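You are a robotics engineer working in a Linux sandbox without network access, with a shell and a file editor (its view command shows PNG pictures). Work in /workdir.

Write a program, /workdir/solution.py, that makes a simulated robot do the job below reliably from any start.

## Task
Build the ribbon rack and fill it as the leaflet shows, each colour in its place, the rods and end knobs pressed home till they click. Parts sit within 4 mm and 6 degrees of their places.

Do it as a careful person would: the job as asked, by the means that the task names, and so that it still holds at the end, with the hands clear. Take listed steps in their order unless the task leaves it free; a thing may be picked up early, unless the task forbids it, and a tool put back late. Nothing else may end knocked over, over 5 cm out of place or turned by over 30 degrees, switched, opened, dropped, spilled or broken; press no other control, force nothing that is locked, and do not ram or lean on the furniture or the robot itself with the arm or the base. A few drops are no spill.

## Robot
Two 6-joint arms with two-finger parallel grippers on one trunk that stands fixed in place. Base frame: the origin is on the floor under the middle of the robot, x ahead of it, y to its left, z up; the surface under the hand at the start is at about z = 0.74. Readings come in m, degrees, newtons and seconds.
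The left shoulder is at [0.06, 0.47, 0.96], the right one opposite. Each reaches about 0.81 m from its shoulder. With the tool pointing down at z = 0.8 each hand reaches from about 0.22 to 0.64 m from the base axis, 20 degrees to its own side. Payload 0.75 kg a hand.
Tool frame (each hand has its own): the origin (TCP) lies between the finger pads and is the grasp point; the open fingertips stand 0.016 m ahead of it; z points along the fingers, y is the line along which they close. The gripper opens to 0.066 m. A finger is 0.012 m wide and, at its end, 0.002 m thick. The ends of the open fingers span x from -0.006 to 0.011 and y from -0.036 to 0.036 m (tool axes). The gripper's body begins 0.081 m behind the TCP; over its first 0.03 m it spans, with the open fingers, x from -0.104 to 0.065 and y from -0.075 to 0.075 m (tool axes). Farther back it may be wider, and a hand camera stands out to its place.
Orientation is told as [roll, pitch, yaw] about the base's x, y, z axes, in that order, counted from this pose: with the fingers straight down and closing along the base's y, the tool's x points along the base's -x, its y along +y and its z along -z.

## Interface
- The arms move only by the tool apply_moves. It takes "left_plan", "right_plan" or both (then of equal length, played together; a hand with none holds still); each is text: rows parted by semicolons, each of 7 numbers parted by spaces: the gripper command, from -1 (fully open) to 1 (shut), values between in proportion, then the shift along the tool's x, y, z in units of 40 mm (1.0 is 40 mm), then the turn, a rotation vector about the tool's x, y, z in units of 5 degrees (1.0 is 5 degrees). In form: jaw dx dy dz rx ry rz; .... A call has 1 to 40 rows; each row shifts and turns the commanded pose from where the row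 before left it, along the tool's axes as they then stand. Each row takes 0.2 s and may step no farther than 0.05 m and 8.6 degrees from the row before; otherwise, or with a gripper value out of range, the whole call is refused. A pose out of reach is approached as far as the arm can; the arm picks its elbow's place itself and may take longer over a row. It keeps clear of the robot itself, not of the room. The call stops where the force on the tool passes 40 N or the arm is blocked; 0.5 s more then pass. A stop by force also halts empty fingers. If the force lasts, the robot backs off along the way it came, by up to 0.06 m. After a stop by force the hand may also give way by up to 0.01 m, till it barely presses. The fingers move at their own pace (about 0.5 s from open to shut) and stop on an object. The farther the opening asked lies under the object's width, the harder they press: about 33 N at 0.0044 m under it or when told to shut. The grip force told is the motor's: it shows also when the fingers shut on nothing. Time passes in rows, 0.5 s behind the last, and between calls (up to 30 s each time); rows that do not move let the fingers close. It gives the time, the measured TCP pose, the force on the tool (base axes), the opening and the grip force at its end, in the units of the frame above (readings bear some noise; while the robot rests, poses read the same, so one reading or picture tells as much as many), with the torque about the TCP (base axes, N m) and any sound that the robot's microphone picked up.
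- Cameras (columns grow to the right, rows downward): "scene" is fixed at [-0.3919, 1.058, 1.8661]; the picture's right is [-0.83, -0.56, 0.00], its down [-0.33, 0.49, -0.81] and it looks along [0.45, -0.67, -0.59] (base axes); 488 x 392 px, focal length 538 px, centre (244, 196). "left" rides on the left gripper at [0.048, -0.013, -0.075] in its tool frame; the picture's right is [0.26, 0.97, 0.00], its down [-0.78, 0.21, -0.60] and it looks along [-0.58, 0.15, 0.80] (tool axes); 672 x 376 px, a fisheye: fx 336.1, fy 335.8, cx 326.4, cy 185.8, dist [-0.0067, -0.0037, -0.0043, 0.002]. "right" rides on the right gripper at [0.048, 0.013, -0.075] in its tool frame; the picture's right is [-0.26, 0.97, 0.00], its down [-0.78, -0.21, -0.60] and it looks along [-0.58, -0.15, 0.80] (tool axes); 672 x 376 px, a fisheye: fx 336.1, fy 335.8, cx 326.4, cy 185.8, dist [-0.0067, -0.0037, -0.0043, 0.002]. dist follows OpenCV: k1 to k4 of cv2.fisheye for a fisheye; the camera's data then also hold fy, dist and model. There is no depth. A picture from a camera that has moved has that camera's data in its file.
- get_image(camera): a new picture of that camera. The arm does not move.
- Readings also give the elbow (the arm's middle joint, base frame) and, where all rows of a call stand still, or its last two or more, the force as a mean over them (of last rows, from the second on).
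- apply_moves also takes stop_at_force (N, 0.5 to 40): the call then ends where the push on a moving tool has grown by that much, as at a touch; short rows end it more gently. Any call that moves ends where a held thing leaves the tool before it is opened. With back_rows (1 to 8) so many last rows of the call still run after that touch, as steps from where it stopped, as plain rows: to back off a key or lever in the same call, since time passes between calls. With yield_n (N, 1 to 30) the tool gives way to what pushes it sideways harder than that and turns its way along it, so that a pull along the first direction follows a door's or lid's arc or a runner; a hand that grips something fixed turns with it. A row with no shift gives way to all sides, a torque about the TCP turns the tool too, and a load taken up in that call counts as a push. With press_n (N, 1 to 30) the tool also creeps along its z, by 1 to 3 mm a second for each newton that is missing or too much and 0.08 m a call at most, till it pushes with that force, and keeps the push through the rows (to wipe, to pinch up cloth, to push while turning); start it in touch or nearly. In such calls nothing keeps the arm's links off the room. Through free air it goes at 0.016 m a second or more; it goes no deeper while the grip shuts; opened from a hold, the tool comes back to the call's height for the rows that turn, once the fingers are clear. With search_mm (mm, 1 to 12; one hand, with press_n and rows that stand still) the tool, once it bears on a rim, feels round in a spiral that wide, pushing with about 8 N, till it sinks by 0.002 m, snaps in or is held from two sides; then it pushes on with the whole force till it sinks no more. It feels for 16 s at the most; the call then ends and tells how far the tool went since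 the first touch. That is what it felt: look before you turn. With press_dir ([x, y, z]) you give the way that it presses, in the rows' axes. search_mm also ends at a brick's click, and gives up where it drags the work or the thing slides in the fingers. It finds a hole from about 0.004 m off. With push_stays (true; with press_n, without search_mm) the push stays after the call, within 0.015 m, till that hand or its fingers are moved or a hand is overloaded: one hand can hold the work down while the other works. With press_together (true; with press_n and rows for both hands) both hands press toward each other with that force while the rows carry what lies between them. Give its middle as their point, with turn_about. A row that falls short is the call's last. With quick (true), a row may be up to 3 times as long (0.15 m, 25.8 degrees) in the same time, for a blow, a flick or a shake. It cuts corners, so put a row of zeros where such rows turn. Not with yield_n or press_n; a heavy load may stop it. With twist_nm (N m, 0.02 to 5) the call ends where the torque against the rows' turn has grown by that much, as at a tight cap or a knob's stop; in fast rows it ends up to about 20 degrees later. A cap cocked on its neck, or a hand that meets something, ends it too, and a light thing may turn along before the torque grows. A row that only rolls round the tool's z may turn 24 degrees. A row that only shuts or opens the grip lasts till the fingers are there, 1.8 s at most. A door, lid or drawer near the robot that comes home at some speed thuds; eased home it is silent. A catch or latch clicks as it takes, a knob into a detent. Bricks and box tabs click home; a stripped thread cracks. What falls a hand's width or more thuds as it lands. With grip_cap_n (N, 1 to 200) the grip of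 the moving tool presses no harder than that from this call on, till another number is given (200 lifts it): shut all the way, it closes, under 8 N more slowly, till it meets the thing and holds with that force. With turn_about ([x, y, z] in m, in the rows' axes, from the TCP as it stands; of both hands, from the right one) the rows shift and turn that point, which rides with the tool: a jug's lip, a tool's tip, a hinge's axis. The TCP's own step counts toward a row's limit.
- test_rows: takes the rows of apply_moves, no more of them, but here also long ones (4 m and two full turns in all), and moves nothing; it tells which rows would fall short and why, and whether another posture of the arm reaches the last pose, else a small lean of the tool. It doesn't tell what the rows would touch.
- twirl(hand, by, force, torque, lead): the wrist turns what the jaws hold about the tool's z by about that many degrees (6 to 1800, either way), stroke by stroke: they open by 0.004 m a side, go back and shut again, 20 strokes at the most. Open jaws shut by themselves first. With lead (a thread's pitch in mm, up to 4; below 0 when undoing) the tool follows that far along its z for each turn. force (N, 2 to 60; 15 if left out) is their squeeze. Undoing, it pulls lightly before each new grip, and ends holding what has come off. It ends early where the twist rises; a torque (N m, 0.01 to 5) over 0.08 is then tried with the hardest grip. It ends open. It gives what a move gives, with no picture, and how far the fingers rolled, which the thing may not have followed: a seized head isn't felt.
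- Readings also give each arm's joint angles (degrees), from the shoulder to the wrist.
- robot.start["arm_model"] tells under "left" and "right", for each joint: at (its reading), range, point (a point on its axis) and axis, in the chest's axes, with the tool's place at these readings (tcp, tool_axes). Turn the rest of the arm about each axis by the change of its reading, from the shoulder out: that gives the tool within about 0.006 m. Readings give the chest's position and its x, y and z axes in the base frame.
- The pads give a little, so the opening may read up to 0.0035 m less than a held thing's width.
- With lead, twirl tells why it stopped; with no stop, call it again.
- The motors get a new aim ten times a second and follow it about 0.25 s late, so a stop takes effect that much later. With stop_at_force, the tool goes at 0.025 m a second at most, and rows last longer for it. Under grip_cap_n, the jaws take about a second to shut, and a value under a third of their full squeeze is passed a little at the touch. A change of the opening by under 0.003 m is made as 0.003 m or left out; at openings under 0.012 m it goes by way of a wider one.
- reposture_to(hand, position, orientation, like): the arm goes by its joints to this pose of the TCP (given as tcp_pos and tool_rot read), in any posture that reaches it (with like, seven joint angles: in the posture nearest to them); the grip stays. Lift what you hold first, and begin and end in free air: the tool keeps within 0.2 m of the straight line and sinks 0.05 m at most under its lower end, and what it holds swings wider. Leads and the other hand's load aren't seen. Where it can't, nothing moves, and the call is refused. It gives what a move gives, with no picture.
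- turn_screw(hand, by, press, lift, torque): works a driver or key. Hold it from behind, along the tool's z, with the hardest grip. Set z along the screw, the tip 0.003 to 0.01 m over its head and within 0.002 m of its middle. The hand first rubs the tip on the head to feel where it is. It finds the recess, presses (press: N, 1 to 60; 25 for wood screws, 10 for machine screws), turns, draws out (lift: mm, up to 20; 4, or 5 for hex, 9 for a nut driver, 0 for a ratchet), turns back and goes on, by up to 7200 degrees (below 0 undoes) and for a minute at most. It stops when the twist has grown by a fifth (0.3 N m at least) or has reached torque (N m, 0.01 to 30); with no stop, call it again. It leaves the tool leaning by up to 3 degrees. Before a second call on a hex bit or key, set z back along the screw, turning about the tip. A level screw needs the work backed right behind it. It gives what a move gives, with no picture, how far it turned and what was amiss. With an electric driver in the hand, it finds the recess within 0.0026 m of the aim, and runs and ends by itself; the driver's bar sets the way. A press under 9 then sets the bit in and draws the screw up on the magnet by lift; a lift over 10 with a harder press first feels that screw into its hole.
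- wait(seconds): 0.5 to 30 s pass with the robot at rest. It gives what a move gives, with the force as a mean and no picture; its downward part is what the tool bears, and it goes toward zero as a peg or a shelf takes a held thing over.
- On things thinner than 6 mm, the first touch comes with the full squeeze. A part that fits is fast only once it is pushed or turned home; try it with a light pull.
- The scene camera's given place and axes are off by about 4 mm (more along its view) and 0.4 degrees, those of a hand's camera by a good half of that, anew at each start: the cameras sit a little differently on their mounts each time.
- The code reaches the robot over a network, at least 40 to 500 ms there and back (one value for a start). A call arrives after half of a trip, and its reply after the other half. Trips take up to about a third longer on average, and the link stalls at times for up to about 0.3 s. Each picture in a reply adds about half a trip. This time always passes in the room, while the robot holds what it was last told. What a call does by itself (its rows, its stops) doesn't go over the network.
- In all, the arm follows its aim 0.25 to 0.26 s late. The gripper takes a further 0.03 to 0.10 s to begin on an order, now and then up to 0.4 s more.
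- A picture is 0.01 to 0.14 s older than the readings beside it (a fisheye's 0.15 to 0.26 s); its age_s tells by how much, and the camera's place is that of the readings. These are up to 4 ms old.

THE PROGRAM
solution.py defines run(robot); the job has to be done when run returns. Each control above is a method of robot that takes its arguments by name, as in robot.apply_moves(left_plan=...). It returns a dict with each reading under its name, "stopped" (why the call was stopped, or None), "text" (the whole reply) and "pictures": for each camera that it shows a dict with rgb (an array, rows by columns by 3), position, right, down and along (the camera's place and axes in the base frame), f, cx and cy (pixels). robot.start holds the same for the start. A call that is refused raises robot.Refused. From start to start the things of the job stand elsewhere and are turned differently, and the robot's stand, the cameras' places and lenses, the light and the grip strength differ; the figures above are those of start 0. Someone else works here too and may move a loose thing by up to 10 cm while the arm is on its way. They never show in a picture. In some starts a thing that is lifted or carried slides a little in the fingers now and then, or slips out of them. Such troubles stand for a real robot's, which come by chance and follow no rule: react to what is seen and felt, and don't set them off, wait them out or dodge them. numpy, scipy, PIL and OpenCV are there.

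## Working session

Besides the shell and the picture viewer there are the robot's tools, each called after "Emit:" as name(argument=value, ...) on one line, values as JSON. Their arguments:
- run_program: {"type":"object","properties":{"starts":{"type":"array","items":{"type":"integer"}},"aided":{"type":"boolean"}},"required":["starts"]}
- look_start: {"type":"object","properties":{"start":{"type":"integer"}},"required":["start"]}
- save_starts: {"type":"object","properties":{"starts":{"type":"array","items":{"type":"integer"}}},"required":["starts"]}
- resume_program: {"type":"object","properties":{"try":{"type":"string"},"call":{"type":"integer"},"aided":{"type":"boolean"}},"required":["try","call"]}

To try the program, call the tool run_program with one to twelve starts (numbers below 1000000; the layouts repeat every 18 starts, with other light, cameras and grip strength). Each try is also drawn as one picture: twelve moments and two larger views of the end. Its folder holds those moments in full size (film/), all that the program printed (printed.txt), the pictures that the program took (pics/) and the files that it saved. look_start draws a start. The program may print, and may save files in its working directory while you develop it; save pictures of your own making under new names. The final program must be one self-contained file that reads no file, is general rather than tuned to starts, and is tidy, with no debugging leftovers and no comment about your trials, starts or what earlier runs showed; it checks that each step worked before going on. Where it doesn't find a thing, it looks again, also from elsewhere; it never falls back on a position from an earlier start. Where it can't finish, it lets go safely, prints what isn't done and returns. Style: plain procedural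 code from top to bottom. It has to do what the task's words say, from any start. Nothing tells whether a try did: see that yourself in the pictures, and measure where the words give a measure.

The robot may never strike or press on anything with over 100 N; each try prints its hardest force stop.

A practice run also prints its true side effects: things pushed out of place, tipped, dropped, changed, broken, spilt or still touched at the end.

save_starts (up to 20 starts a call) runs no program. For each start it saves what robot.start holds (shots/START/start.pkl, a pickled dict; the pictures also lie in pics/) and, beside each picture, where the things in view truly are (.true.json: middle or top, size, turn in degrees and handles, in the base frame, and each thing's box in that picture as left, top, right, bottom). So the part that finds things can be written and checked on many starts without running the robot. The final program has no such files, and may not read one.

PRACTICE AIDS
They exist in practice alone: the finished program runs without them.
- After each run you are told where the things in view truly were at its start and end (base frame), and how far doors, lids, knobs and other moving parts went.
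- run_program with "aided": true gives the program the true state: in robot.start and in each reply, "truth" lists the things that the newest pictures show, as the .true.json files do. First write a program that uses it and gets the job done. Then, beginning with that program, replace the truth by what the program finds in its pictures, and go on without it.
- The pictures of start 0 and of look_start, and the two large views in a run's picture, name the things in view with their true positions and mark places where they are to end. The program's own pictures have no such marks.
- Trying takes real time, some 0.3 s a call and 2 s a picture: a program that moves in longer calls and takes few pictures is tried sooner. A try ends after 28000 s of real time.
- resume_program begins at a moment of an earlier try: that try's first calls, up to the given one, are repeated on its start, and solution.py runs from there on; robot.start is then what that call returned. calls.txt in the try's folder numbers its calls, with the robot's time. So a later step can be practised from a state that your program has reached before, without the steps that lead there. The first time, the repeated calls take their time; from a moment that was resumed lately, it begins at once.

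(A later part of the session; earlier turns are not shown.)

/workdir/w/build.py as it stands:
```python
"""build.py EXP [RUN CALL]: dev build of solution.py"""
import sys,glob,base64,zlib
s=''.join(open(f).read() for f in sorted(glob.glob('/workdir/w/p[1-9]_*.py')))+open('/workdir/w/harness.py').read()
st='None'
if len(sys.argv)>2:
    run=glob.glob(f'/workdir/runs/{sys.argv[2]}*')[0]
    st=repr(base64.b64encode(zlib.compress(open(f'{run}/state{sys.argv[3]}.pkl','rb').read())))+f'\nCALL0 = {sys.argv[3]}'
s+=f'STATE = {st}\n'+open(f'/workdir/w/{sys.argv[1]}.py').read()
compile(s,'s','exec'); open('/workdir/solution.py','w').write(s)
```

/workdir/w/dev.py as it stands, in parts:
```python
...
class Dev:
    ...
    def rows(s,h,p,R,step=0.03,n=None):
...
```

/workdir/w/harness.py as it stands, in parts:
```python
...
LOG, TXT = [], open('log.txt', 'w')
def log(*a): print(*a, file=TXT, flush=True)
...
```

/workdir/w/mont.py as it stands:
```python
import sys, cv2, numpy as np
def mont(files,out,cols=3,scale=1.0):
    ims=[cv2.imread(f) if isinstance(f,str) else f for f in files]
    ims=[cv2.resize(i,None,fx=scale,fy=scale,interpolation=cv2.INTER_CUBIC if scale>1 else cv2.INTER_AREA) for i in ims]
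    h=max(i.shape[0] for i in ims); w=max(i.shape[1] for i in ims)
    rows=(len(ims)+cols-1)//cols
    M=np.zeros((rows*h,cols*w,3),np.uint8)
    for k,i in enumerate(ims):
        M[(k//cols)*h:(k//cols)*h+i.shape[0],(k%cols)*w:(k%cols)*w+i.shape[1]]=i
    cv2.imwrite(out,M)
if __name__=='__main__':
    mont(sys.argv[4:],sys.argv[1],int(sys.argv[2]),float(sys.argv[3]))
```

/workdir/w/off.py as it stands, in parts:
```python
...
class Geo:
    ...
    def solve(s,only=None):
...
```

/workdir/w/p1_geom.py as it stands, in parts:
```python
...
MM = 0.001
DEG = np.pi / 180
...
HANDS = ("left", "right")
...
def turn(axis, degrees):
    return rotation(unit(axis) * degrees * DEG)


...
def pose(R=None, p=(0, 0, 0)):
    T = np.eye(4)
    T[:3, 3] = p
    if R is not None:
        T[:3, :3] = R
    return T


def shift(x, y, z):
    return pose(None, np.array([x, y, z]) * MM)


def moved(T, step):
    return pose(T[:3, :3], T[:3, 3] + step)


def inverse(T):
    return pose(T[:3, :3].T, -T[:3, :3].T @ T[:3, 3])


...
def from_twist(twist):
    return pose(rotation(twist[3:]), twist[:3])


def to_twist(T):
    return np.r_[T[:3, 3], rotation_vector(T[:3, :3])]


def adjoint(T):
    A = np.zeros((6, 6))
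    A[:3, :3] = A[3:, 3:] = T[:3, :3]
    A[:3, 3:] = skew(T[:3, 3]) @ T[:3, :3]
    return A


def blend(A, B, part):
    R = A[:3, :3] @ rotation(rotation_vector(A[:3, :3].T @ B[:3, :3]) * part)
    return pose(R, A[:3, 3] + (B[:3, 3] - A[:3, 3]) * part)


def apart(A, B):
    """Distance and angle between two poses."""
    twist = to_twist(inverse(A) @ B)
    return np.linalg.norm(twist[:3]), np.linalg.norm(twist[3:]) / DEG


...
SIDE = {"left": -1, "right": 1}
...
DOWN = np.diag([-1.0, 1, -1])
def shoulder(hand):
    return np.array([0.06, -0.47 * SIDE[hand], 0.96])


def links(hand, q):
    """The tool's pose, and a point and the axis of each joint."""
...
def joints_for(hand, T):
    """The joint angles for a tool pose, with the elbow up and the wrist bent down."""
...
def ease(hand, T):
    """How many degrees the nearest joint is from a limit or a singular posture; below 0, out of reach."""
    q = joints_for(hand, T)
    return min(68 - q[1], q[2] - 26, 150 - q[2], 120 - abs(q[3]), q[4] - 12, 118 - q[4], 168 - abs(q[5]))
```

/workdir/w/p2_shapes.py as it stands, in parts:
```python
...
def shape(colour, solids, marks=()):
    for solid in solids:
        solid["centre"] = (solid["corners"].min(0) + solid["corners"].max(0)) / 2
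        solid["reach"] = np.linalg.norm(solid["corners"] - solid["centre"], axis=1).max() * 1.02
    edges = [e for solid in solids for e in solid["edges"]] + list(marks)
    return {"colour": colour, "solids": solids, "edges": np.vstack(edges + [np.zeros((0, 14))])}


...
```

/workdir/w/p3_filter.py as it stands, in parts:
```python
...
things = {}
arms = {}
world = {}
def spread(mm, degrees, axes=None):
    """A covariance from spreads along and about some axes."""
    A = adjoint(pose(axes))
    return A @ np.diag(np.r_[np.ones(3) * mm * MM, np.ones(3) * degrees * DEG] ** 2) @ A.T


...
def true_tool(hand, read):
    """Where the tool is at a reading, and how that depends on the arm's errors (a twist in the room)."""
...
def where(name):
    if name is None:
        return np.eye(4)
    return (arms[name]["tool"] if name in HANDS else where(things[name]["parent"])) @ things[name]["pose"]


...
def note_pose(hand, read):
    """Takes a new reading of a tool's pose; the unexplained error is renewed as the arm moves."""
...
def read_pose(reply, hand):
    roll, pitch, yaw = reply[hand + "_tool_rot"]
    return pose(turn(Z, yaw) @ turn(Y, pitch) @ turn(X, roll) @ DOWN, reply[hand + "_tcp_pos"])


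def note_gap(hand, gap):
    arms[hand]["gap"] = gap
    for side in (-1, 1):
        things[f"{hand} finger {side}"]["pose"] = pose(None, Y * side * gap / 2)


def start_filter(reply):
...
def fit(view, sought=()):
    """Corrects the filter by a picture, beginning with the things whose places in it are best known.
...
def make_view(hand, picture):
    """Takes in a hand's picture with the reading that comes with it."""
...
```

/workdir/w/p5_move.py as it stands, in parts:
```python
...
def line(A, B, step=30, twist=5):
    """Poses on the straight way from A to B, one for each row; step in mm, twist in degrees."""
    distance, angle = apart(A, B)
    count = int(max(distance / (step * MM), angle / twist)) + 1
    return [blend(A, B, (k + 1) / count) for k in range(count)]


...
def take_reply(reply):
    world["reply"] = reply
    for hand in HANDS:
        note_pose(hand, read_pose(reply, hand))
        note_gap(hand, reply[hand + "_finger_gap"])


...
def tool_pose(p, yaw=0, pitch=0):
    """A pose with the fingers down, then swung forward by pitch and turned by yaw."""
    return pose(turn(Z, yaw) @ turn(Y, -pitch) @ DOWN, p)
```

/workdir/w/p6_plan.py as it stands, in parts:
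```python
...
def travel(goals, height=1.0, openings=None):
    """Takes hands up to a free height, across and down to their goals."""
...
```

View /workdir/w/a.png

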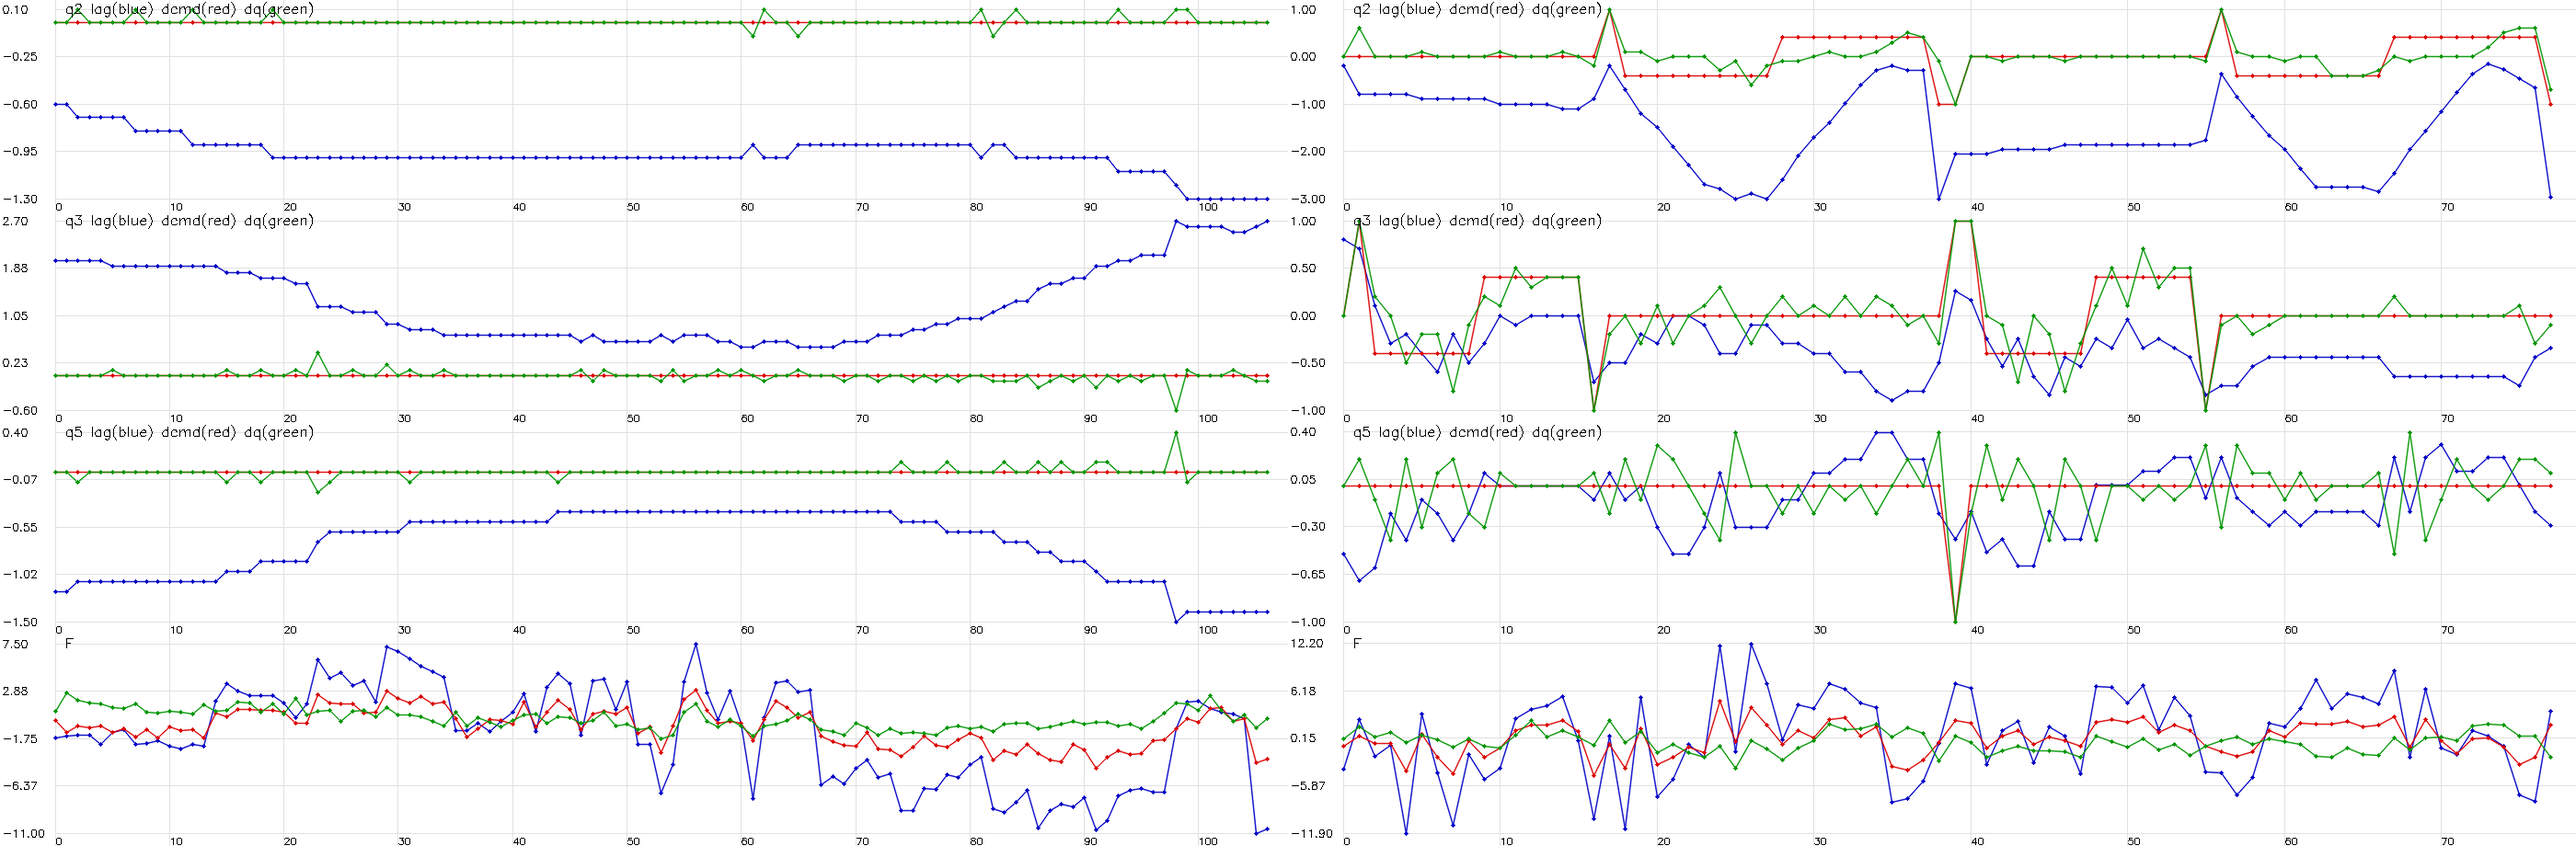

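```bash
cd /workdir/w; cat > x3.py <<'E'
def raw(goals, rest=2, n=1, **opt):
    plans = {}
    for h, q1 in goals.items():
        arm = arms[h]; q = joints_for(h, arm['aim']); rows = []
        for k in range(n):
            for aim in line(arm['aim'], links(h, q + (q1 - q) * (k + 1) / n)[0], 49, 8.4):
                rows.append(np.r_[-1, to_twist(inverse(arm['aim']) @ aim) / np.repeat([0.04, 5 * DEG], 3)]); arm['aim'] = aim
        plans[h] = rows
    m = max(map(len, plans.values())) + rest
    take_reply(world['robot'].apply_moves(**{h + '_plan': '; '.join(' '.join('%.6f' % v for v in r) for r in rows + [np.r_[-1, np.zeros(6)]] * (m - len(rows))) for h, rows in plans.items()}, **opt))
def main():
    rng = np.random.default_rng(1)
    for i in range(14):
        while True:
            r = rng.uniform(0.33, 0.64); b = rng.uniform(0, 25); z = rng.uniform(0.97, 1.02)
            G = {h: tool_pose(shoulder(h) * [1, 1, 0] + [r * np.cos(b * DEG), SIDE[h] * r * np.sin(b * DEG), z], SIDE[h] * b, rng.uniform(0, 35)) @ pose(turn(X, rng.uniform(-20, 20)) @ turn(Z, rng.uniform(-60, 60))) for h in HANDS}
            if min(ease(h, G[h]) for h in HANDS) > 8: break
        Q = {h: joints_for(h, G[h]) for h in HANDS}
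        s = rng.choice([-1, 1], 6) * np.array([1, 1, 0, 1, 1, 1.]); s[2] = -s[1]
        D = np.array([1.5, 3.2, 3.2, 2, 2, 2])
        raw({h: Q[h] - s * D for h in HANDS}, 0, 6)
        raw(Q, 2, 4); LOG[-1]['s'] = s
        raw({h: Q[h] + s * D for h in HANDS}, 2, 4); LOG[-1]['s'] = s
        raw(Q, 2, 4); LOG[-1]['s'] = -s
    h = 'right'; E = np.eye(6)
    q0 = np.array([10, 25, 65, 0, 60, 0.]); raw({h: q0}, 2, 8)
    for opt in ({}, dict(yield_n=30), dict(stop_at_force=35), dict(quick=True)):
        out = []
        for k in range(10):
            raw({h: q0 + E[1] * [0.4, 0.8, 0.4, 0][k % 4] * -1}, 1, **opt)
            out.append('%.2f/%.2f/%.2f' % tuple((joints_for(h, arms[h]['read']) - q0)[[1, 2, 4]]))
        log(opt, *out)
E
python3 build.py x3
```

```text
(no output)
```

Emit:
run_program(starts=[7,4])

```text
start 7: the program ran to its end; ended at 161 s after 97 calls; force stops 0; side effects: none; picture: runs/010_start7/film.png
truly, at the start (base frame, m): rack base middle [0.439, -0.089, 0.754], turned -92.0 degrees; rack upright middle [0.447, 0.315, 0.828], turned -3.0 degrees; ribbon spool middle [0.437, -0.386, 0.774], turned -1.0 degrees; ribbon spool middle [0.534, -0.444, 0.774], turned -1.0 degrees; ribbon spool middle [0.339, -0.384, 0.774], turned -1.0 degrees; ribbon spool middle [0.536, -0.332, 0.774], turned -1.0 degrees; ribbon spool middle [0.435, -0.498, 0.774], turned -1.0 degrees; ribbon spool middle [0.338, -0.44, 0.774], turned -1.0 degrees; ribbon spool middle [0.535, -0.388, 0.774], turned -1.0 degrees; ribbon spool middle [0.337, -0.496, 0.774], turned -1.0 degrees; ribbon spool middle [0.438, -0.33, 0.774], turned -1.0 degrees; ribbon spool middle [0.533, -0.5, 0.774], turned -1.0 degrees; ribbon spool middle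 [0.34, -0.328, 0.774], turned -1.0 degrees; ribbon spool middle [0.436, -0.442, 0.774], turned -1.0 degrees; guide bar middle [0.329, 0.202, 0.768], turned -93.0 degrees; long rod middle [0.56, 0.195, 0.762], turned -3.0 degrees
truly, at the end (base frame, m): rack base middle [0.439, -0.089, 0.754], turned -92.0 degrees; rack upright middle [0.447, 0.315, 0.828], turned -3.0 degrees; ribbon spool middle [0.437, -0.386, 0.774], turned -1.0 degrees; ribbon spool middle [0.534, -0.444, 0.774], turned -1.0 degrees; ribbon spool middle [0.339, -0.384, 0.774], turned -1.0 degrees; ribbon spool middle [0.536, -0.332, 0.774], turned -1.0 degrees; ribbon spool middle [0.435, -0.498, 0.774], turned -1.0 degrees; ribbon spool middle [0.338, -0.44, 0.774], turned -1.0 degrees; ribbon spool middle [0.535, -0.388, 0.774], turned -1.0 degrees; ribbon spool middle [0.337, -0.496, 0.774], turned -1.0 degrees; ribbon spool middle [0.438, -0.33, 0.774], turned -1.0 degrees; ribbon spool middle [0.533, -0.5, 0.774], turned -1.0 degrees; ribbon spool middle [0.34, -0.328, 0.774], turned -1.0 degrees; ribbon spool middle [0.436, -0.442, 0.774], turned -1.0 degrees; guide bar middle [0.329, 0.202, 0.768], turned -93.0 degrees; long rod middle [0.56, 0.195, 0.762], turned -3.0 degrees
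calls 97 real 67

start 4: the program ran to its end; ended at 164 s after 97 calls; force stops 0; side effects: none; picture: runs/010_start4/film.png
truly, at the start (base frame, m): rack base middle [0.475, -0.083, 0.754], turned -91.0 degrees; rack upright middle [0.516, 0.37, 0.828], turned 0.0 degrees; ribbon spool middle [0.487, -0.324, 0.774], turned -8.0 degrees; ribbon spool middle [0.577, -0.392, 0.774], turned -8.0 degrees; ribbon spool middle [0.39, -0.311, 0.774], turned -8.0 degrees; ribbon spool middle [0.592, -0.281, 0.774], turned -8.0 degrees; ribbon spool middle [0.472, -0.435, 0.774], turned -8.0 degrees; ribbon spool middle [0.383, -0.366, 0.774], turned -8.0 degrees; ribbon spool middle [0.584, -0.336, 0.774], turned -8.0 degrees; ribbon spool middle [0.375, -0.422, 0.774], turned -8.0 degrees; ribbon spool middle [0.495, -0.268, 0.774], turned -8.0 degrees; ribbon spool middle [0.57, -0.447, 0.774], turned -8.0 degrees; ribbon spool middle [0.397, -0.255, 0.774], turned -8.0 degrees; ribbon spool middle [0.48, -0.379, 0.774], turned -8.0 degrees; guide bar middle [0.355, 0.213, 0.763], turned -75.0 degrees; long rod middle [0.636, 0.256, 0.762], turned 0.0 degrees
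truly, at the end (base frame, m): rack base middle [0.475, -0.083, 0.754], turned -91.0 degrees; rack upright middle [0.516, 0.37, 0.828], turned 0.0 degrees; ribbon spool middle [0.487, -0.324, 0.774], turned -8.0 degrees; ribbon spool middle [0.577, -0.392, 0.774], turned -8.0 degrees; ribbon spool middle [0.39, -0.311, 0.774], turned -8.0 degrees; ribbon spool middle [0.592, -0.281, 0.774], turned -8.0 degrees; ribbon spool middle [0.472, -0.435, 0.774], turned -8.0 degrees; ribbon spool middle [0.383, -0.366, 0.774], turned -8.0 degrees; ribbon spool middle [0.584, -0.336, 0.774], turned -8.0 degrees; ribbon spool middle [0.375, -0.422, 0.774], turned -8.0 degrees; ribbon spool middle [0.495, -0.268, 0.774], turned -8.0 degrees; ribbon spool middle [0.57, -0.447, 0.774], turned -8.0 degrees; ribbon spool middle [0.397, -0.255, 0.774], turned -8.0 degrees; ribbon spool middle [0.48, -0.379, 0.774], turned -8.0 degrees; guide bar middle [0.355, 0.213, 0.763], turned -75.0 degrees; long rod middle [0.636, 0.256, 0.762], turned 0.0 degrees
calls 97 real 66
```

```bash
cd /workdir/w; tail -5 ../runs/010_start7/log.txt; tail -5 ../runs/010_start4/log.txt; cat > k2.py <<'E'
exec(open('/workdir/w/off.py').read())
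for run in sorted(glob.glob('/workdir/runs/010*')):
  L=[e for e in pickle.load(open(run+'/log.pkl','rb')) if 's' in e]
  for h in HANDS:
    R=[]
    for e in L:
        r=e['reply']; qm=joints_for(h,read_pose(r,h)); qc=joints_for(h,e['aim'][h]); T,P,A=links(h,qm)
        w=np.einsum("ij,ij->i", np.cross(T[:3, 3] - T[:3, 2] * 0.1 - P, -Z), A)
        R.append(np.r_[qc-qm,e['s'],w,qm])
    R=np.array(R); print(run[-6:],h)
    for j in range(6):
        y,s,w=R[:,j],R[:,6+j],R[:,12+j]
        A=np.column_stack([np.ones(len(y)),s]+([w,s*abs(w)] if j in(1,2,3,4) else [])); k=np.linalg.lstsq(A,y,rcond=None)[0]
        print('  j',j+1,k,'res %.2f'%np.std(y-A@k),'w',w.min().round(2),w.max().round(2),'mean c,b %.2f %.2f'%((y[s>0].mean()+y[s<0].mean())/2,(y[s>0].mean()-y[s<0].mean())/2))
    if h=='left':
        for x in R[np.argsort(R[:,20],kind='stable')][::2]: print('     q3 %.0f'%x[20],x[7:9],x[[1,2,4]],'s5',x[10],'w',x[[13,14,16]])
E
python3 k2.py
```

```text
{} -0.18/-0.46/0.84 -0.14/-0.58/0.72 -0.17/-0.27/0.24 -0.09/-0.42/0.31 -0.10/-0.38/0.28 -0.08/-0.40/0.48 -0.06/-0.52/0.78 -0.06/-0.53/0.50 -0.11/-0.50/0.72 -0.04/-0.67/0.91
{'yield_n': 30} -0.01/-0.74/0.55 -0.06/-0.65/0.81 -0.06/-0.64/0.60 -0.04/-0.57/0.21 -0.02/-0.54/0.56 0.00/-0.61/0.71 -0.01/-0.49/0.30 0.01/-0.45/0.24 0.01/-0.43/0.22 0.06/-0.56/0.49
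{'stop_at_force': 35} -0.04/-0.46/0.70 -0.04/-0.52/0.76 0.06/-0.70/0.53 0.02/-0.58/0.26 0.01/-0.53/0.52 0.04/-0.61/0.57 0.09/-0.67/0.38 0.10/-0.65/0.44 0.12/-0.77/0.85 0.11/-0.77/0.35
{'quick': True} 0.11/-0.71/0.39 0.11/-0.72/0.71 0.09/-0.67/0.59 0.11/-0.70/0.49 0.13/-0.83/0.90 0.13/-0.85/0.92 0.12/-0.81/0.59 0.10/-0.70/0.31 0.11/-0.71/0.60 0.11/-0.72/0.71
== end call 97
{} -0.18/-0.06/0.53 -0.15/-0.12/0.57 -0.12/-0.23/0.35 0.07/-0.42/0.74 0.03/-0.38/0.64 0.09/-0.47/0.58 0.05/-0.40/0.35 0.05/-0.34/0.39 0.10/-0.42/0.51 0.07/-0.36/0.49
{'yield_n': 30} 0.09/-0.41/0.41 0.08/-0.39/0.41 0.09/-0.40/0.41 0.06/-0.28/0.22 0.04/-0.30/0.46 0.03/-0.29/0.56 -0.01/-0.14/0.35 0.06/-0.23/0.07 0.07/-0.26/0.49 0.04/-0.22/0.47
{'stop_at_force': 35} 0.04/-0.24/0.21 0.05/-0.29/0.33 0.08/-0.35/0.37 -0.01/0.13/0.38 0.03/-0.00/0.47 0.01/-0.05/0.63 0.00/-0.03/0.22 0.03/-0.05/0.12 0.05/-0.09/0.44 0.03/-0.19/0.56
{'quick': True} 0.06/-0.27/0.51 0.03/-0.26/0.52 0.11/-0.40/0.39 0.12/-0.38/0.26 0.12/-0.37/0.45 0.08/-0.36/0.58 0.10/-0.36/0.36 0.08/-0.29/0.12 0.08/-0.30/0.52 0.12/-0.39/0.77
== end call 97
start4 left
  j 1 [0.31 0.17] res 0.13 w 0.0 0.0 mean c,b 0.31 0.17
  j 2 [ 1.28  0.1  -3.74  2.16] res 0.12 w 0.31 0.53 mean c,b -0.28 0.98
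  j 3 [-0.48  0.54  0.98 -0.37] res 0.21 w 0.3 0.35 mean c,b -0.16 0.42
  j 4 [-0.96  0.27  1.68 -5.09] res 0.21 w -0.04 0.04 mean c,b -0.95 0.18
  j 5 [ 0.01  0.21 -2.24 -0.06] res 0.23 w 0.0 0.05 mean c,b -0.06 0.21
  j 6 [0.51 0.15] res 0.25 w -0.0 0.0 mean c,b 0.51 0.15
     q3 62 [ 1. -1.] [ 0.38 -0.12 -0.15] s5 1.0 w [0.53 0.34 0.04]
     q3 66 [ 1. -1.] [ 0.52 -0.36 -0.24] s5 1.0 w [0.52 0.34 0.04]
     q3 75 [-1.  1.] [-1.69  0.04 -0.2 ] s5 -1.0 w [0.49 0.33 0.03]
     q3 77 [ 1. -1.] [ 0.71 -0.63  0.4 ] s5 1.0 w [0.52 0.33 0.03]
     q3 79 [-1.  1.] [-1.82  0.37 -0.31] s5 -1.0 w [0.52 0.33 0.03]
     q3 81 [-1.  1.] [-1.63 -0.08  0.11] s5 1.0 w [0.51 0.34 0.05]
     q3 82 [ 1. -1.] [ 0.66 -0.51 -0.21] s5 -1.0 w [0.45 0.3  0.01]
     q3 83 [ 1. -1.] [ 0.59 -0.42 -0.42] s5 -1.0 w [0.51 0.35 0.05]
     q3 85 [-1.  1.] [-1.76  0.53 -0.15] s5 1.0 w [0.5  0.34 0.05]
     q3 98 [-1.  1.] [-1.42  0.43 -0.17] s5 1.0 w [0.42 0.31 0.02]
     q3 99 [ 1. -1.] [ 0.8  -0.49 -0.34] s5 -1.0 w [0.41 0.31 0.03]
     q3 101 [-1.  1.] [-1.08  0.27 -0.14] s5 1.0 w [0.4  0.31 0.02]
     q3 102 [-1.  1.] [-1.05  0.26  0.26] s5 1.0 w [0.37 0.31 0.02]
     q3 103 [ 1. -1.] [ 0.9  -0.55 -0.25] s5 -1.0 w [0.37 0.32 0.02]
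     q3 105 [-1.  1.] [-0.94  0.19  0.11] s5 1.0 w [0.35 0.31 0.02]
     q3 114 [ 1. -1.] [ 0.65 -0.86 -0.25] s5 1.0 w [0.35 0.33 0.03]
     q3 117 [ 1. -1.] [ 0.88 -0.59  0.4 ] s5 1.0 w [0.32 0.32 0.03]
     q3 117 [ 1. -1.] [ 0.59 -0.78  0.01] s5 1.0 w [0.34 0.33 0.03]
     q3 118 [-1.  1.] [-0.73  0.24 -0.33] s5 -1.0 w [0.34 0.33 0.04]
     q3 119 [-1.  1.] [-0.73  0.21 -0.08] s5 -1.0 w [0.31 0.32 0.03]
     q3 120 [-1.  1.] [-0.64 -0.02  0.41] s5 1.0 w [0.32 0.31 0.03]
start4 right
  j 1 [0.17 0.15] res 0.12 w 0.0 0.0 mean c,b 0.17 0.15
  j 2 [ 0.89  0.25 -3.36  1.82] res 0.16 w 0.32 0.55 mean c,b -0.56 1.01
  j 3 [-0.88  1.1   2.71 -2.12] res 0.28 w 0.28 0.34 mean c,b -0.02 0.43
  j 4 [-0.58  0.2  -3.89 -1.95] res 0.20 w -0.04 0.02 mean c,b -0.53 0.18
  j 5 [-0.06  0.23 -4.38  0.14] res 0.21 w -0.01 0.05 mean c,b -0.16 0.24
  j 6 [0.2  0.11] res 0.20 w -0.0 0.0 mean c,b 0.20 0.11
start7 left
  j 1 [0.43 0.13] res 0.15 w 0.0 0.0 mean c,b 0.43 0.13
  j 2 [ 1.29  0.15 -3.54  1.87] res 0.15 w 0.31 0.53 mean c,b -0.19 0.91
  j 3 [-0.82  0.68  1.72 -0.61] res 0.21 w 0.3 0.35 mean c,b -0.25 0.47
  j 4 [-1.29  0.15  2.05 -1.94] res 0.24 w -0.04 0.04 mean c,b -1.28 0.12
  j 5 [ 0.16  0.14 -3.75  0.76] res 0.28 w 0.0 0.05 mean c,b 0.04 0.16
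  j 6 [0.7  0.16] res 0.24 w -0.0 0.0 mean c,b 0.70 0.16
     q3 63 [ 1. -1.] [ 0.65 -0.76  0.3 ] s5 1.0 w [0.53 0.34 0.04]
     q3 66 [ 1. -1.] [ 0.41 -0.21 -0.3 ] s5 1.0 w [0.52 0.34 0.04]
     q3 75 [-1.  1.] [-1.68  0.26 -0.34] s5 -1.0 w [0.49 0.33 0.03]
     q3 77 [ 1. -1.] [ 0.56 -0.33 -0.17] s5 1.0 w [0.52 0.33 0.03]
     q3 79 [-1.  1.] [-1.58  0.47 -0.19] s5 -1.0 w [0.52 0.33 0.03]
     q3 81 [-1.  1.] [-1.51 -0.07  0.28] s5 1.0 w [0.51 0.34 0.05]
     q3 82 [-1.  1.] [-1.69  0.52 -0.06] s5 1.0 w [0.52 0.34 0.05]
     q3 83 [ 1. -1.] [ 0.68 -0.65 -0.35] s5 -1.0 w [0.51 0.35 0.05]
     q3 85 [ 1. -1.] [ 0.72 -0.7  -0.03] s5 -1.0 w [0.43 0.3  0.  ]
     q3 98 [-1.  1.] [-1.1   0.42 -0.08] s5 1.0 w [0.42 0.31 0.02]
     q3 99 [-1.  1.] [-0.93  0.03  0.21] s5 -1.0 w [0.41 0.31 0.02]
     q3 101 [-1.  1.] [-1.04  0.28  0.38] s5 1.0 w [0.4  0.31 0.02]
     q3 102 [-1.  1.] [-0.86  0.25  0.22] s5 1.0 w [0.37 0.31 0.02]
     q3 103 [ 1. -1.] [ 0.97 -0.78 -0.23] s5 -1.0 w [0.37 0.32 0.02]
     q3 105 [-1.  1.] [-0.91  0.38  0.04] s5 1.0 w [0.35 0.31 0.02]
     q3 114 [ 1. -1.] [ 0.49 -1.04 -0.21] s5 1.0 w [0.35 0.33 0.03]
     q3 117 [ 1. -1.] [ 0.91 -0.79  0.53] s5 1.0 w [0.32 0.32 0.03]
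     q3 117 [ 1. -1.] [ 0.59 -1.01 -0.32] s5 1.0 w [0.34 0.33 0.03]
     q3 118 [-1.  1.] [-0.46 -0.07  0.15] s5 -1.0 w [0.34 0.33 0.04]
     q3 119 [-1.  1.] [-0.55  0.08  0.22] s5 -1.0 w [0.31 0.32 0.03]
     q3 120 [ 1. -1.] [ 1.02 -0.81  0.42] s5 1.0 w [0.31 0.32 0.03]
start7 right
  j 1 [0.   0.15] res 0.12 w 0.0 0.0 mean c,b 0.00 0.15
  j 2 [ 1.14  0.17 -4.19  1.77] res 0.13 w 0.33 0.55 mean c,b -0.67 0.91
  j 3 [-0.22  0.59  1.52 -0.71] res 0.28 w 0.29 0.34 mean c,b 0.26 0.37
  j 4 [ 0.07  0.24 -2.12 -6.68] res 0.27 w -0.04 0.03 mean c,b 0.10 0.14
  j 5 [-0.26  0.21 -1.69  1.16] res 0.21 w -0.01 0.05 mean c,b -0.30 0.23
  j 6 [-0.08  0.09] res 0.26 w -0.0 0.0 mean c,b -0.08 0.09
```

```bash
cd /workdir/w; cat > k3.py <<'E'
exec(open('/workdir/w/off.py').read())
allres=[]
for run in sorted(glob.glob('/workdir/runs/010*')):
  LL=pickle.load(open(run+'/log.pkl','rb')); L=[e for e in LL if 's' in e]
  st=pickle.load(open(glob.glob(f"/workdir/shots/{run.split('start')[-1]}/start.pkl")[0],'rb'))
  for h in HANDS:
    AA=[];yy=[];JJ=[]; R0=read_pose(st,h)
    for e in L:
        r=e['reply']; T=read_pose(r,h); qm=joints_for(h,T); qc=joints_for(h,e['aim'][h]); T,P,A=links(h,qm); s=e['s']
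        w=np.einsum("ij,ij->i", np.cross(T[:3, 3] - T[:3, 2] * 0.1 - P, -Z), A)
        J=np.column_stack([np.cross(P,A),A]).T  # room twist per rad
        M=np.hstack([-np.linalg.solve(J,adjoint(pose(None,R0[:3,3])))/DEG*np.r_[[MM]*3,[DEG]*3],np.diag(w)[:,[1,2,4]],np.diag(s),(np.diag(s*(w-0.45)))[:,[1]]])
        AA.append(M); yy.append(qc-qm); JJ.append(np.linalg.solve(adjoint(T),J)*DEG/np.r_[[MM]*3,[DEG]*3][:,None])
    A=np.vstack(AA); y=np.concatenate(yy); k=np.linalg.solve(A.T@A+np.eye(A.shape[1])*1e-3,A.T@y); res=(y-A@k).reshape(-1,6); cart=np.array([J@x for J,x in zip(JJ,res)])
    print(run[-6:],h,'rot0',st[h+'_tool_rot'],'pos0',st[h+'_tcp_pos'],'\n   E',k[:6],'sag',k[6:9],'b',k[9:],'\n   res',res.std(0),'cart',cart.std(0)); allres.append(np.hstack([res,cart]))
R=np.vstack(allres); print(np.corrcoef(R[:,:6].T)); print(np.corrcoef(R[:,6:].T)); print(np.percentile(R,[1,10,50,90,99],axis=0))
E
python3 k3.py
```

```text
start4 left rot0 [0.5, 0.4, 0.0] pos0 [0.3364, 0.1124, 1.023] 
   E [ 0.89 -0.13 10.46 -1.01 -0.78  0.08] sag [-2.45 -1.96  2.  ] b [0.17 1.09 0.42 0.18 0.22 0.15 1.98] 
   res [0.09 0.13 0.16 0.17 0.17 0.21] cart [0.62 0.53 0.61 0.15 0.13 0.17]
start4 right rot0 [-0.4, 0.5, 0.1] pos0 [0.3596, -0.2131, 0.9944] 
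   E [ 0.71  0.56  5.87  0.61 -0.63 -0.06] sag [-2.5  -0.95 -3.65] b [0.16 1.07 0.44 0.19 0.24 0.1  1.74] 
   res [0.1  0.16 0.25 0.19 0.19 0.18] cart [0.92 0.59 0.52 0.16 0.18 0.16]
start7 left rot0 [0.8, 0.5, -0.1] pos0 [0.3513, 0.0445, 1.0159] 
   E [ 0.91 -0.11 13.8  -1.3  -0.87  0.08] sag [-2.56 -1.92  0.73] b [0.14 1.   0.47 0.11 0.17 0.17 1.62] 
   res [0.07 0.12 0.18 0.2  0.19 0.21] cart [0.56 0.46 0.62 0.14 0.13 0.13]
start7 right rot0 [-0.2, 0.5, 0.2] pos0 [0.3822, -0.3986, 1.0041] 
   E [ 1.34  0.11  6.66  0.16 -1.09 -0.03] sag [-3.09 -1.34 -2.35] b [0.15 0.98 0.41 0.14 0.23 0.09 1.87] 
   res [0.09 0.12 0.18 0.22 0.16 0.24] cart [0.54 0.57 0.57 0.16 0.14 0.15]
[[ 1.    0.04 -0.13 -0.62  0.08  0.61]
 [ 0.04  1.   -0.78 -0.05  0.49  0.05]
 [-0.13 -0.78  1.    0.09 -0.66 -0.09]
 [-0.62 -0.05  0.09  1.   -0.13 -0.61]
 [ 0.08  0.49 -0.66 -0.13  1.    0.12]
 [ 0.61  0.05 -0.09 -0.61  0.12  1.  ]]
[[ 1.   -0.15  0.22 -0.08  0.56 -0.05]
 [-0.15  1.   -0.25 -0.28 -0.14  0.05]
 [ 0.22 -0.25  1.   -0.01  0.4   0.02]
 [-0.08 -0.28 -0.01  1.   -0.05 -0.17]
 [ 0.56 -0.14  0.4  -0.05  1.    0.01]
 [-0.05  0.05  0.02 -0.17  0.01  1.  ]]
[[-0.17 -0.36 -0.42 -0.53 -0.4  -0.48 -1.42 -1.07 -1.27 -0.34 -0.36 -0.32]
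 [-0.12 -0.15 -0.24 -0.24 -0.22 -0.25 -0.73 -0.64 -0.77 -0.19 -0.18 -0.21]
 [-0.    0.02  0.01  0.    0.01  0.    0.    0.04 -0.02  0.01  0.01  0.  ]
 [ 0.13  0.17  0.24  0.26  0.22  0.25  0.77  0.77  0.78  0.2   0.18  0.17]
 [ 0.21  0.27  0.47  0.42  0.4   0.58  1.44  1.38  1.31  0.35  0.31  0.35]]
```

```bash
cd /workdir/w; cat > p5_move.py <<'E'


# ---------------------------------------------------------------- moving
# A joint rests short of its command: it sags under the arm's weight, and friction holds it within a band.
# A second filter follows the commanded pose, the sags and the bands, and the commands lead by that lag.

LAG = np.array([-2.6, -1.5, -1.0, -1.0, 0.15, 1.04, 0.43, 0.16, 0.21, 0.13])     # four sags a metre, six bands
LAG_SPREAD = np.array([0.35, 0.5, 2.0, 2.0, 0.03, 0.12, 0.07, 0.04, 0.04, 0.04])
AIM_NOISE = spread(0.55, 0.15)
STIFFNESS = np.array([200, 200, 200, 50, 50, 14.0]) * DEG                       # N m a degree
OPEN = 66 * MM


class Trouble(Exception):
    """A step has not worked."""


def start_arms(robot):
    start_filter(robot.start)
    world.update(robot=robot, reply=robot.start)
    for hand, arm in arms.items():
        arm.update(opening=OPEN, ways=np.zeros(6), lag=LAG, load=np.zeros(6), lag_cov=np.diag(np.r_[np.zeros(6), LAG_SPREAD] ** 2))
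        guess_aim(hand, 0.8)


def joint_twists(hand, q):
    """The tool's twist in the room for a degree of each joint."""
    _, points, axes = links(hand, q)
    return np.column_stack([np.cross(points, axes), axes]).T * DEG


def lag_slopes(hand, q, ways):
    T, points, axes = links(hand, q)
    lever = np.einsum("ij,ij->i", np.cross(Z, T[:3, 3] - T[:3, 2] * 0.1 - points), axes)
    return np.hstack([np.diag(lever)[:, 1:5], np.diag(ways * [1, 0.2 + 1.8 * lever[1], 1, 1, 1, 1])])


def lag(hand, q, ways):
    """By how many degrees the commands lie ahead of the joints."""
    arm = arms[hand]
    force = links(hand, q)[0][:3, 3]
    wrench = np.r_[arm["load"][:3], arm["load"][3:] + np.cross(force, arm["load"][:3])]
    return lag_slopes(hand, q, ways) @ arm["lag"] + wrench @ joint_twists(hand, q) / DEG / STIFFNESS


def guess_aim(hand, share):
    """Takes the command to be what holds the tool where it is, give or take this share of the bands."""
    arm = arms[hand]
    q = joints_for(hand, arm["read"])
    arm["aim"] = links(hand, q + lag(hand, q, np.zeros(6)))[0]
    A = joint_twists(hand, q) @ np.hstack([np.diag(share * arm["lag"][4:] + 0.3), lag_slopes(hand, q, np.zeros(6))])
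    cov = block_diag(np.eye(6), arm["lag_cov"][6:, 6:])
    A = np.vstack([A, np.eye(16)[6:]])
    arm["lag_cov"] = A @ cov @ A.T


def learn_lag(hand, before):
    """Corrects the lags by the joints that have clearly moved the way they were led."""
    arm = arms[hand]
    q = joints_for(hand, arm["read"])
    led = (arm["ways"] != 0) & ((abs(q - before) > 0.4) | arm["far"])
    if not led.any():
        return
    to_joints = np.linalg.inv(joint_twists(hand, q))
    A = np.hstack([-to_joints, lag_slopes(hand, q, arm["ways"])])[led]
    noise = to_joints @ adjoint(arm["read"])
    noise = (noise @ AIM_NOISE @ noise.T + np.eye(6) * 0.06 ** 2)[np.ix_(led, led)]
    cov = arm["lag_cov"] + np.diag(np.r_[np.zeros(6), LAG_SPREAD * 0.06] ** 2)
    A0 = adjoint(arm["read"])
    cov[:6, :6] += A0 @ spread(0.1, 0.02) @ A0.T
    gain = cov @ A.T @ np.linalg.inv(A @ cov @ A.T + noise)
    change = gain @ (joints_for(hand, arm["aim"]) - q - lag(hand, q, arm["ways"]))[led]
    arm.update(aim=from_twist(change[:6]) @ arm["aim"], lag=arm["lag"] + change[6:], lag_cov=cov - gain @ A @ cov)


def reading_for(hand, T):
    """What the readings say when the tool is truly at T."""
    distance, angle = apart(where(hand), T)
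    T = T @ from_twist(-to_twist(things[hand]["pose"]) * np.exp(-(distance + angle * 0.003) / 0.06))
    read = T
    for _ in range(3):
        read = read @ inverse(true_tool(hand, read)[0]) @ T
    return read


def line(A, B, step=30, twist=5):
    """Poses on the straight way from A to B, one for each row; step in mm, twist in degrees."""
    distance, angle = apart(A, B)
    count = int(max(distance / (step * MM), angle / twist)) + 1
    return [blend(A, B, (k + 1) / count) for k in range(count)]


def sweep(hand, A, B):
    """Poses on the way from A to B by the joints."""
    a, b = joints_for(hand, A), joints_for(hand, B)
    poses = [links(hand, a + (b - a) * part)[0] for part in np.linspace(0, 1, 7)]
    distance, angle = np.sum([apart(P, Q) for P, Q in zip(poses, poses[1:])], axis=0)
    count = int(max(distance / 0.04, angle / 7.5)) + 1
    return [links(hand, a + (b - a) * (k + 1) / count)[0] for k in range(count - 1)] + [B]


def rows_for(hand, path, opening):
    """The rows that take the tool along a path of true poses."""
    arm, rows = arms[hand], []
    reached, ways, run = joints_for(hand, arm["read"]), np.zeros(6), np.zeros(6)
    for T in path:
        q = joints_for(hand, reading_for(hand, T))
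        step = np.where(abs(q - reached) > 0.05, q - reached, 0)
        run = np.where(step * run < 0, step, run + step)
        ways, reached = np.sign(run), reached + step
        for aim in line(arm["aim"], links(hand, q + lag(hand, q, ways))[0], 49, 8.4):
            rows.append(np.r_[1 - 2 * opening / OPEN, to_twist(inverse(arm["aim"]) @ aim) / np.repeat([0.04, 5 * DEG], 3)])
            arm["aim"] = aim
    arm.update(ways=np.where(abs(run) > 0.5, ways, 0), far=abs(run) > 2)
    return rows


def take_reply(reply):
    world["reply"] = reply
    for hand in HANDS:
        note_pose(hand, read_pose(reply, hand))
        note_gap(hand, reply[hand + "_finger_gap"])


def drive(paths, openings=None, rest=2, free=True, **options):
    """Takes the hands along their paths of true poses. free: they are not meant to touch anything."""
    plans, before = {}, {hand: joints_for(hand, arms[hand]["read"]) for hand in paths}
    for hand, path in paths.items():
        arms[hand]["opening"] = (openings or {}).get(hand, arms[hand]["opening"])
        plans[hand] = rows_for(hand, path, arms[hand]["opening"])
    count = max(len(rows) for rows in plans.values()) + rest
    for hand, rows in plans.items():
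        rows += [np.r_[1 - 2 * arms[hand]["opening"] / OPEN, np.zeros(6)]] * (count - len(rows))
    for first in range(0, count, 40):
        texts = {hand + "_plan": "; ".join(" ".join(f"{value:.6f}" for value in row) for row in rows[first:first + 40])
                 for hand, rows in plans.items()}
        take_reply(world["robot"].apply_moves(**texts, **options))
        if world["reply"]["stopped"]:
            for hand in paths:
                guess_aim(hand, 2)
            raise Trouble(f"a move was stopped: {world['reply']['stopped']}")
    for hand in paths:
        if free:
            learn_lag(hand, before[hand])


def move(hand, T, step=30, **options):
    drive({hand: line(where(hand), T, step, min(5, step / 2))}, **options)


def grip(hand, opening, rest=3):
    drive({hand: []}, {hand: opening}, rest)


def look(hand, sought=()):
    view = make_view(hand, world["robot"].get_image(camera=hand)["pictures"][hand])
    fit(view, sought)
    return view


def tool_pose(p, yaw=0, pitch=0):
    """A pose with the fingers down, then swung forward by pitch and turned by yaw."""
    return pose(turn(Z, yaw) @ turn(Y, -pitch) @ DOWN, p)
E
cat > x4.py <<'E'
def raw(h, d, **opt):
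    arm = arms[h]; aim = moved(arm['aim'], np.array(d) * MM); r = np.r_[1, to_twist(inverse(arm['aim']) @ aim) / np.repeat([0.04, 5 * DEG], 3)]; arm['aim'] = aim
    take_reply(world['robot'].apply_moves(**{h + '_plan': ' '.join('%.6f' % v for v in r) + '; 1 0 0 0 0 0 0' * 3}, **opt)); LOG[-1]['press'] = 1
    r = world['reply']; T = arm['read']; q = joints_for(h, T); tau = np.r_[r[h + '_wrist_force'], np.cross(T[:3, 3], r[h + '_wrist_force']) + r[h + '_wrist_torque']] @ joint_twists(h, q) / DEG
    log('p', (T[:3, 3] * 1e3).round(1), 'F', r[h + '_wrist_force'], 'lag', joints_for(h, aim) - q - lag(h, q, np.zeros(6)), 'tau', -tau)
    return r['stopped']
def main():
    h = 'left'; rng = np.random.default_rng(0)
    P = tool_pose([0.52, 0.2, 0.96], -20, 15)
    for i in range(6):
        G = P @ from_twist(rng.normal(0, 1, 6) * np.r_[[0.02] * 3, [0.1] * 3]); move(h, G)
        move(h, G @ shift(*rng.normal(0, 6, 3)), 5)
    log(arms[h]['lag'])
    for R in (turn(Y, -35), turn(X, -35)):
        P = pose(R @ DOWN, [0.5, 0.46, 0.78]); travel({h: P}, 1.0, {h: 0})
        for k in range(16):
            if raw(h, [0, 0, -4]) or world['reply'][h + '_wrist_force'][2] > 28: break
        for d in ([0, 4, 0], [0, 4, 0], [0, 4, 0], [0, -12, 0], [0, -4, 0], [0, -4, 0], [0, -4, 0], [0, 12, 0]): raw(h, d)
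        move(h, P)
    log(LOG[-2]['reply']['text'])
E
python3 build.py x4
```

```text
(no output)
```

Emit:
run_program(starts=[7])

```text
start 7: the program ran to its end; ended at 103 s after 63 calls; force stops 1, the hardest at 44 N; side effects: none; picture: runs/011_start7/film.png
truly, at the start (base frame, m): rack base middle [0.439, -0.089, 0.754], turned -92.0 degrees; rack upright middle [0.447, 0.315, 0.828], turned -3.0 degrees; ribbon spool middle [0.437, -0.386, 0.774], turned -1.0 degrees; ribbon spool middle [0.534, -0.444, 0.774], turned -1.0 degrees; ribbon spool middle [0.339, -0.384, 0.774], turned -1.0 degrees; ribbon spool middle [0.536, -0.332, 0.774], turned -1.0 degrees; ribbon spool middle [0.435, -0.498, 0.774], turned -1.0 degrees; ribbon spool middle [0.338, -0.44, 0.774], turned -1.0 degrees; ribbon spool middle [0.535, -0.388, 0.774], turned -1.0 degrees; ribbon spool middle [0.337, -0.496, 0.774], turned -1.0 degrees; ribbon spool middle [0.438, -0.33, 0.774], turned -1.0 degrees; ribbon spool middle [0.533, -0.5, 0.774], turned -1.0 degrees; ribbon spool middle [0.34, -0.328, 0.774], turned -1.0 degrees; ribbon spool middle [0.436, -0.442, 0.774], turned -1.0 degrees; guide bar middle [0.329, 0.202, 0.768], turned -93.0 degrees; long rod middle [0.56, 0.195, 0.762], turned -3.0 degrees
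truly, at the end (base frame, m): rack base middle [0.439, -0.089, 0.754], turned -92.0 degrees; rack upright middle [0.447, 0.315, 0.828], turned -3.0 degrees; ribbon spool middle [0.437, -0.386, 0.774], turned -1.0 degrees; ribbon spool middle [0.534, -0.444, 0.774], turned -1.0 degrees; ribbon spool middle [0.339, -0.384, 0.774], turned -1.0 degrees; ribbon spool middle [0.536, -0.332, 0.774], turned -1.0 degrees; ribbon spool middle [0.435, -0.498, 0.774], turned -1.0 degrees; ribbon spool middle [0.338, -0.44, 0.774], turned -1.0 degrees; ribbon spool middle [0.535, -0.388, 0.774], turned -1.0 degrees; ribbon spool middle [0.337, -0.496, 0.774], turned -1.0 degrees; ribbon spool middle [0.438, -0.33, 0.774], turned -1.0 degrees; ribbon spool middle [0.533, -0.5, 0.774], turned -1.0 degrees; ribbon spool middle [0.34, -0.328, 0.774], turned -1.0 degrees; ribbon spool middle [0.436, -0.442, 0.774], turned -1.0 degrees; guide bar middle [0.329, 0.202, 0.768], turned -93.0 degrees; long rod middle [0.56, 0.195, 0.762], turned -3.0 degrees
calls 63 real 43
```

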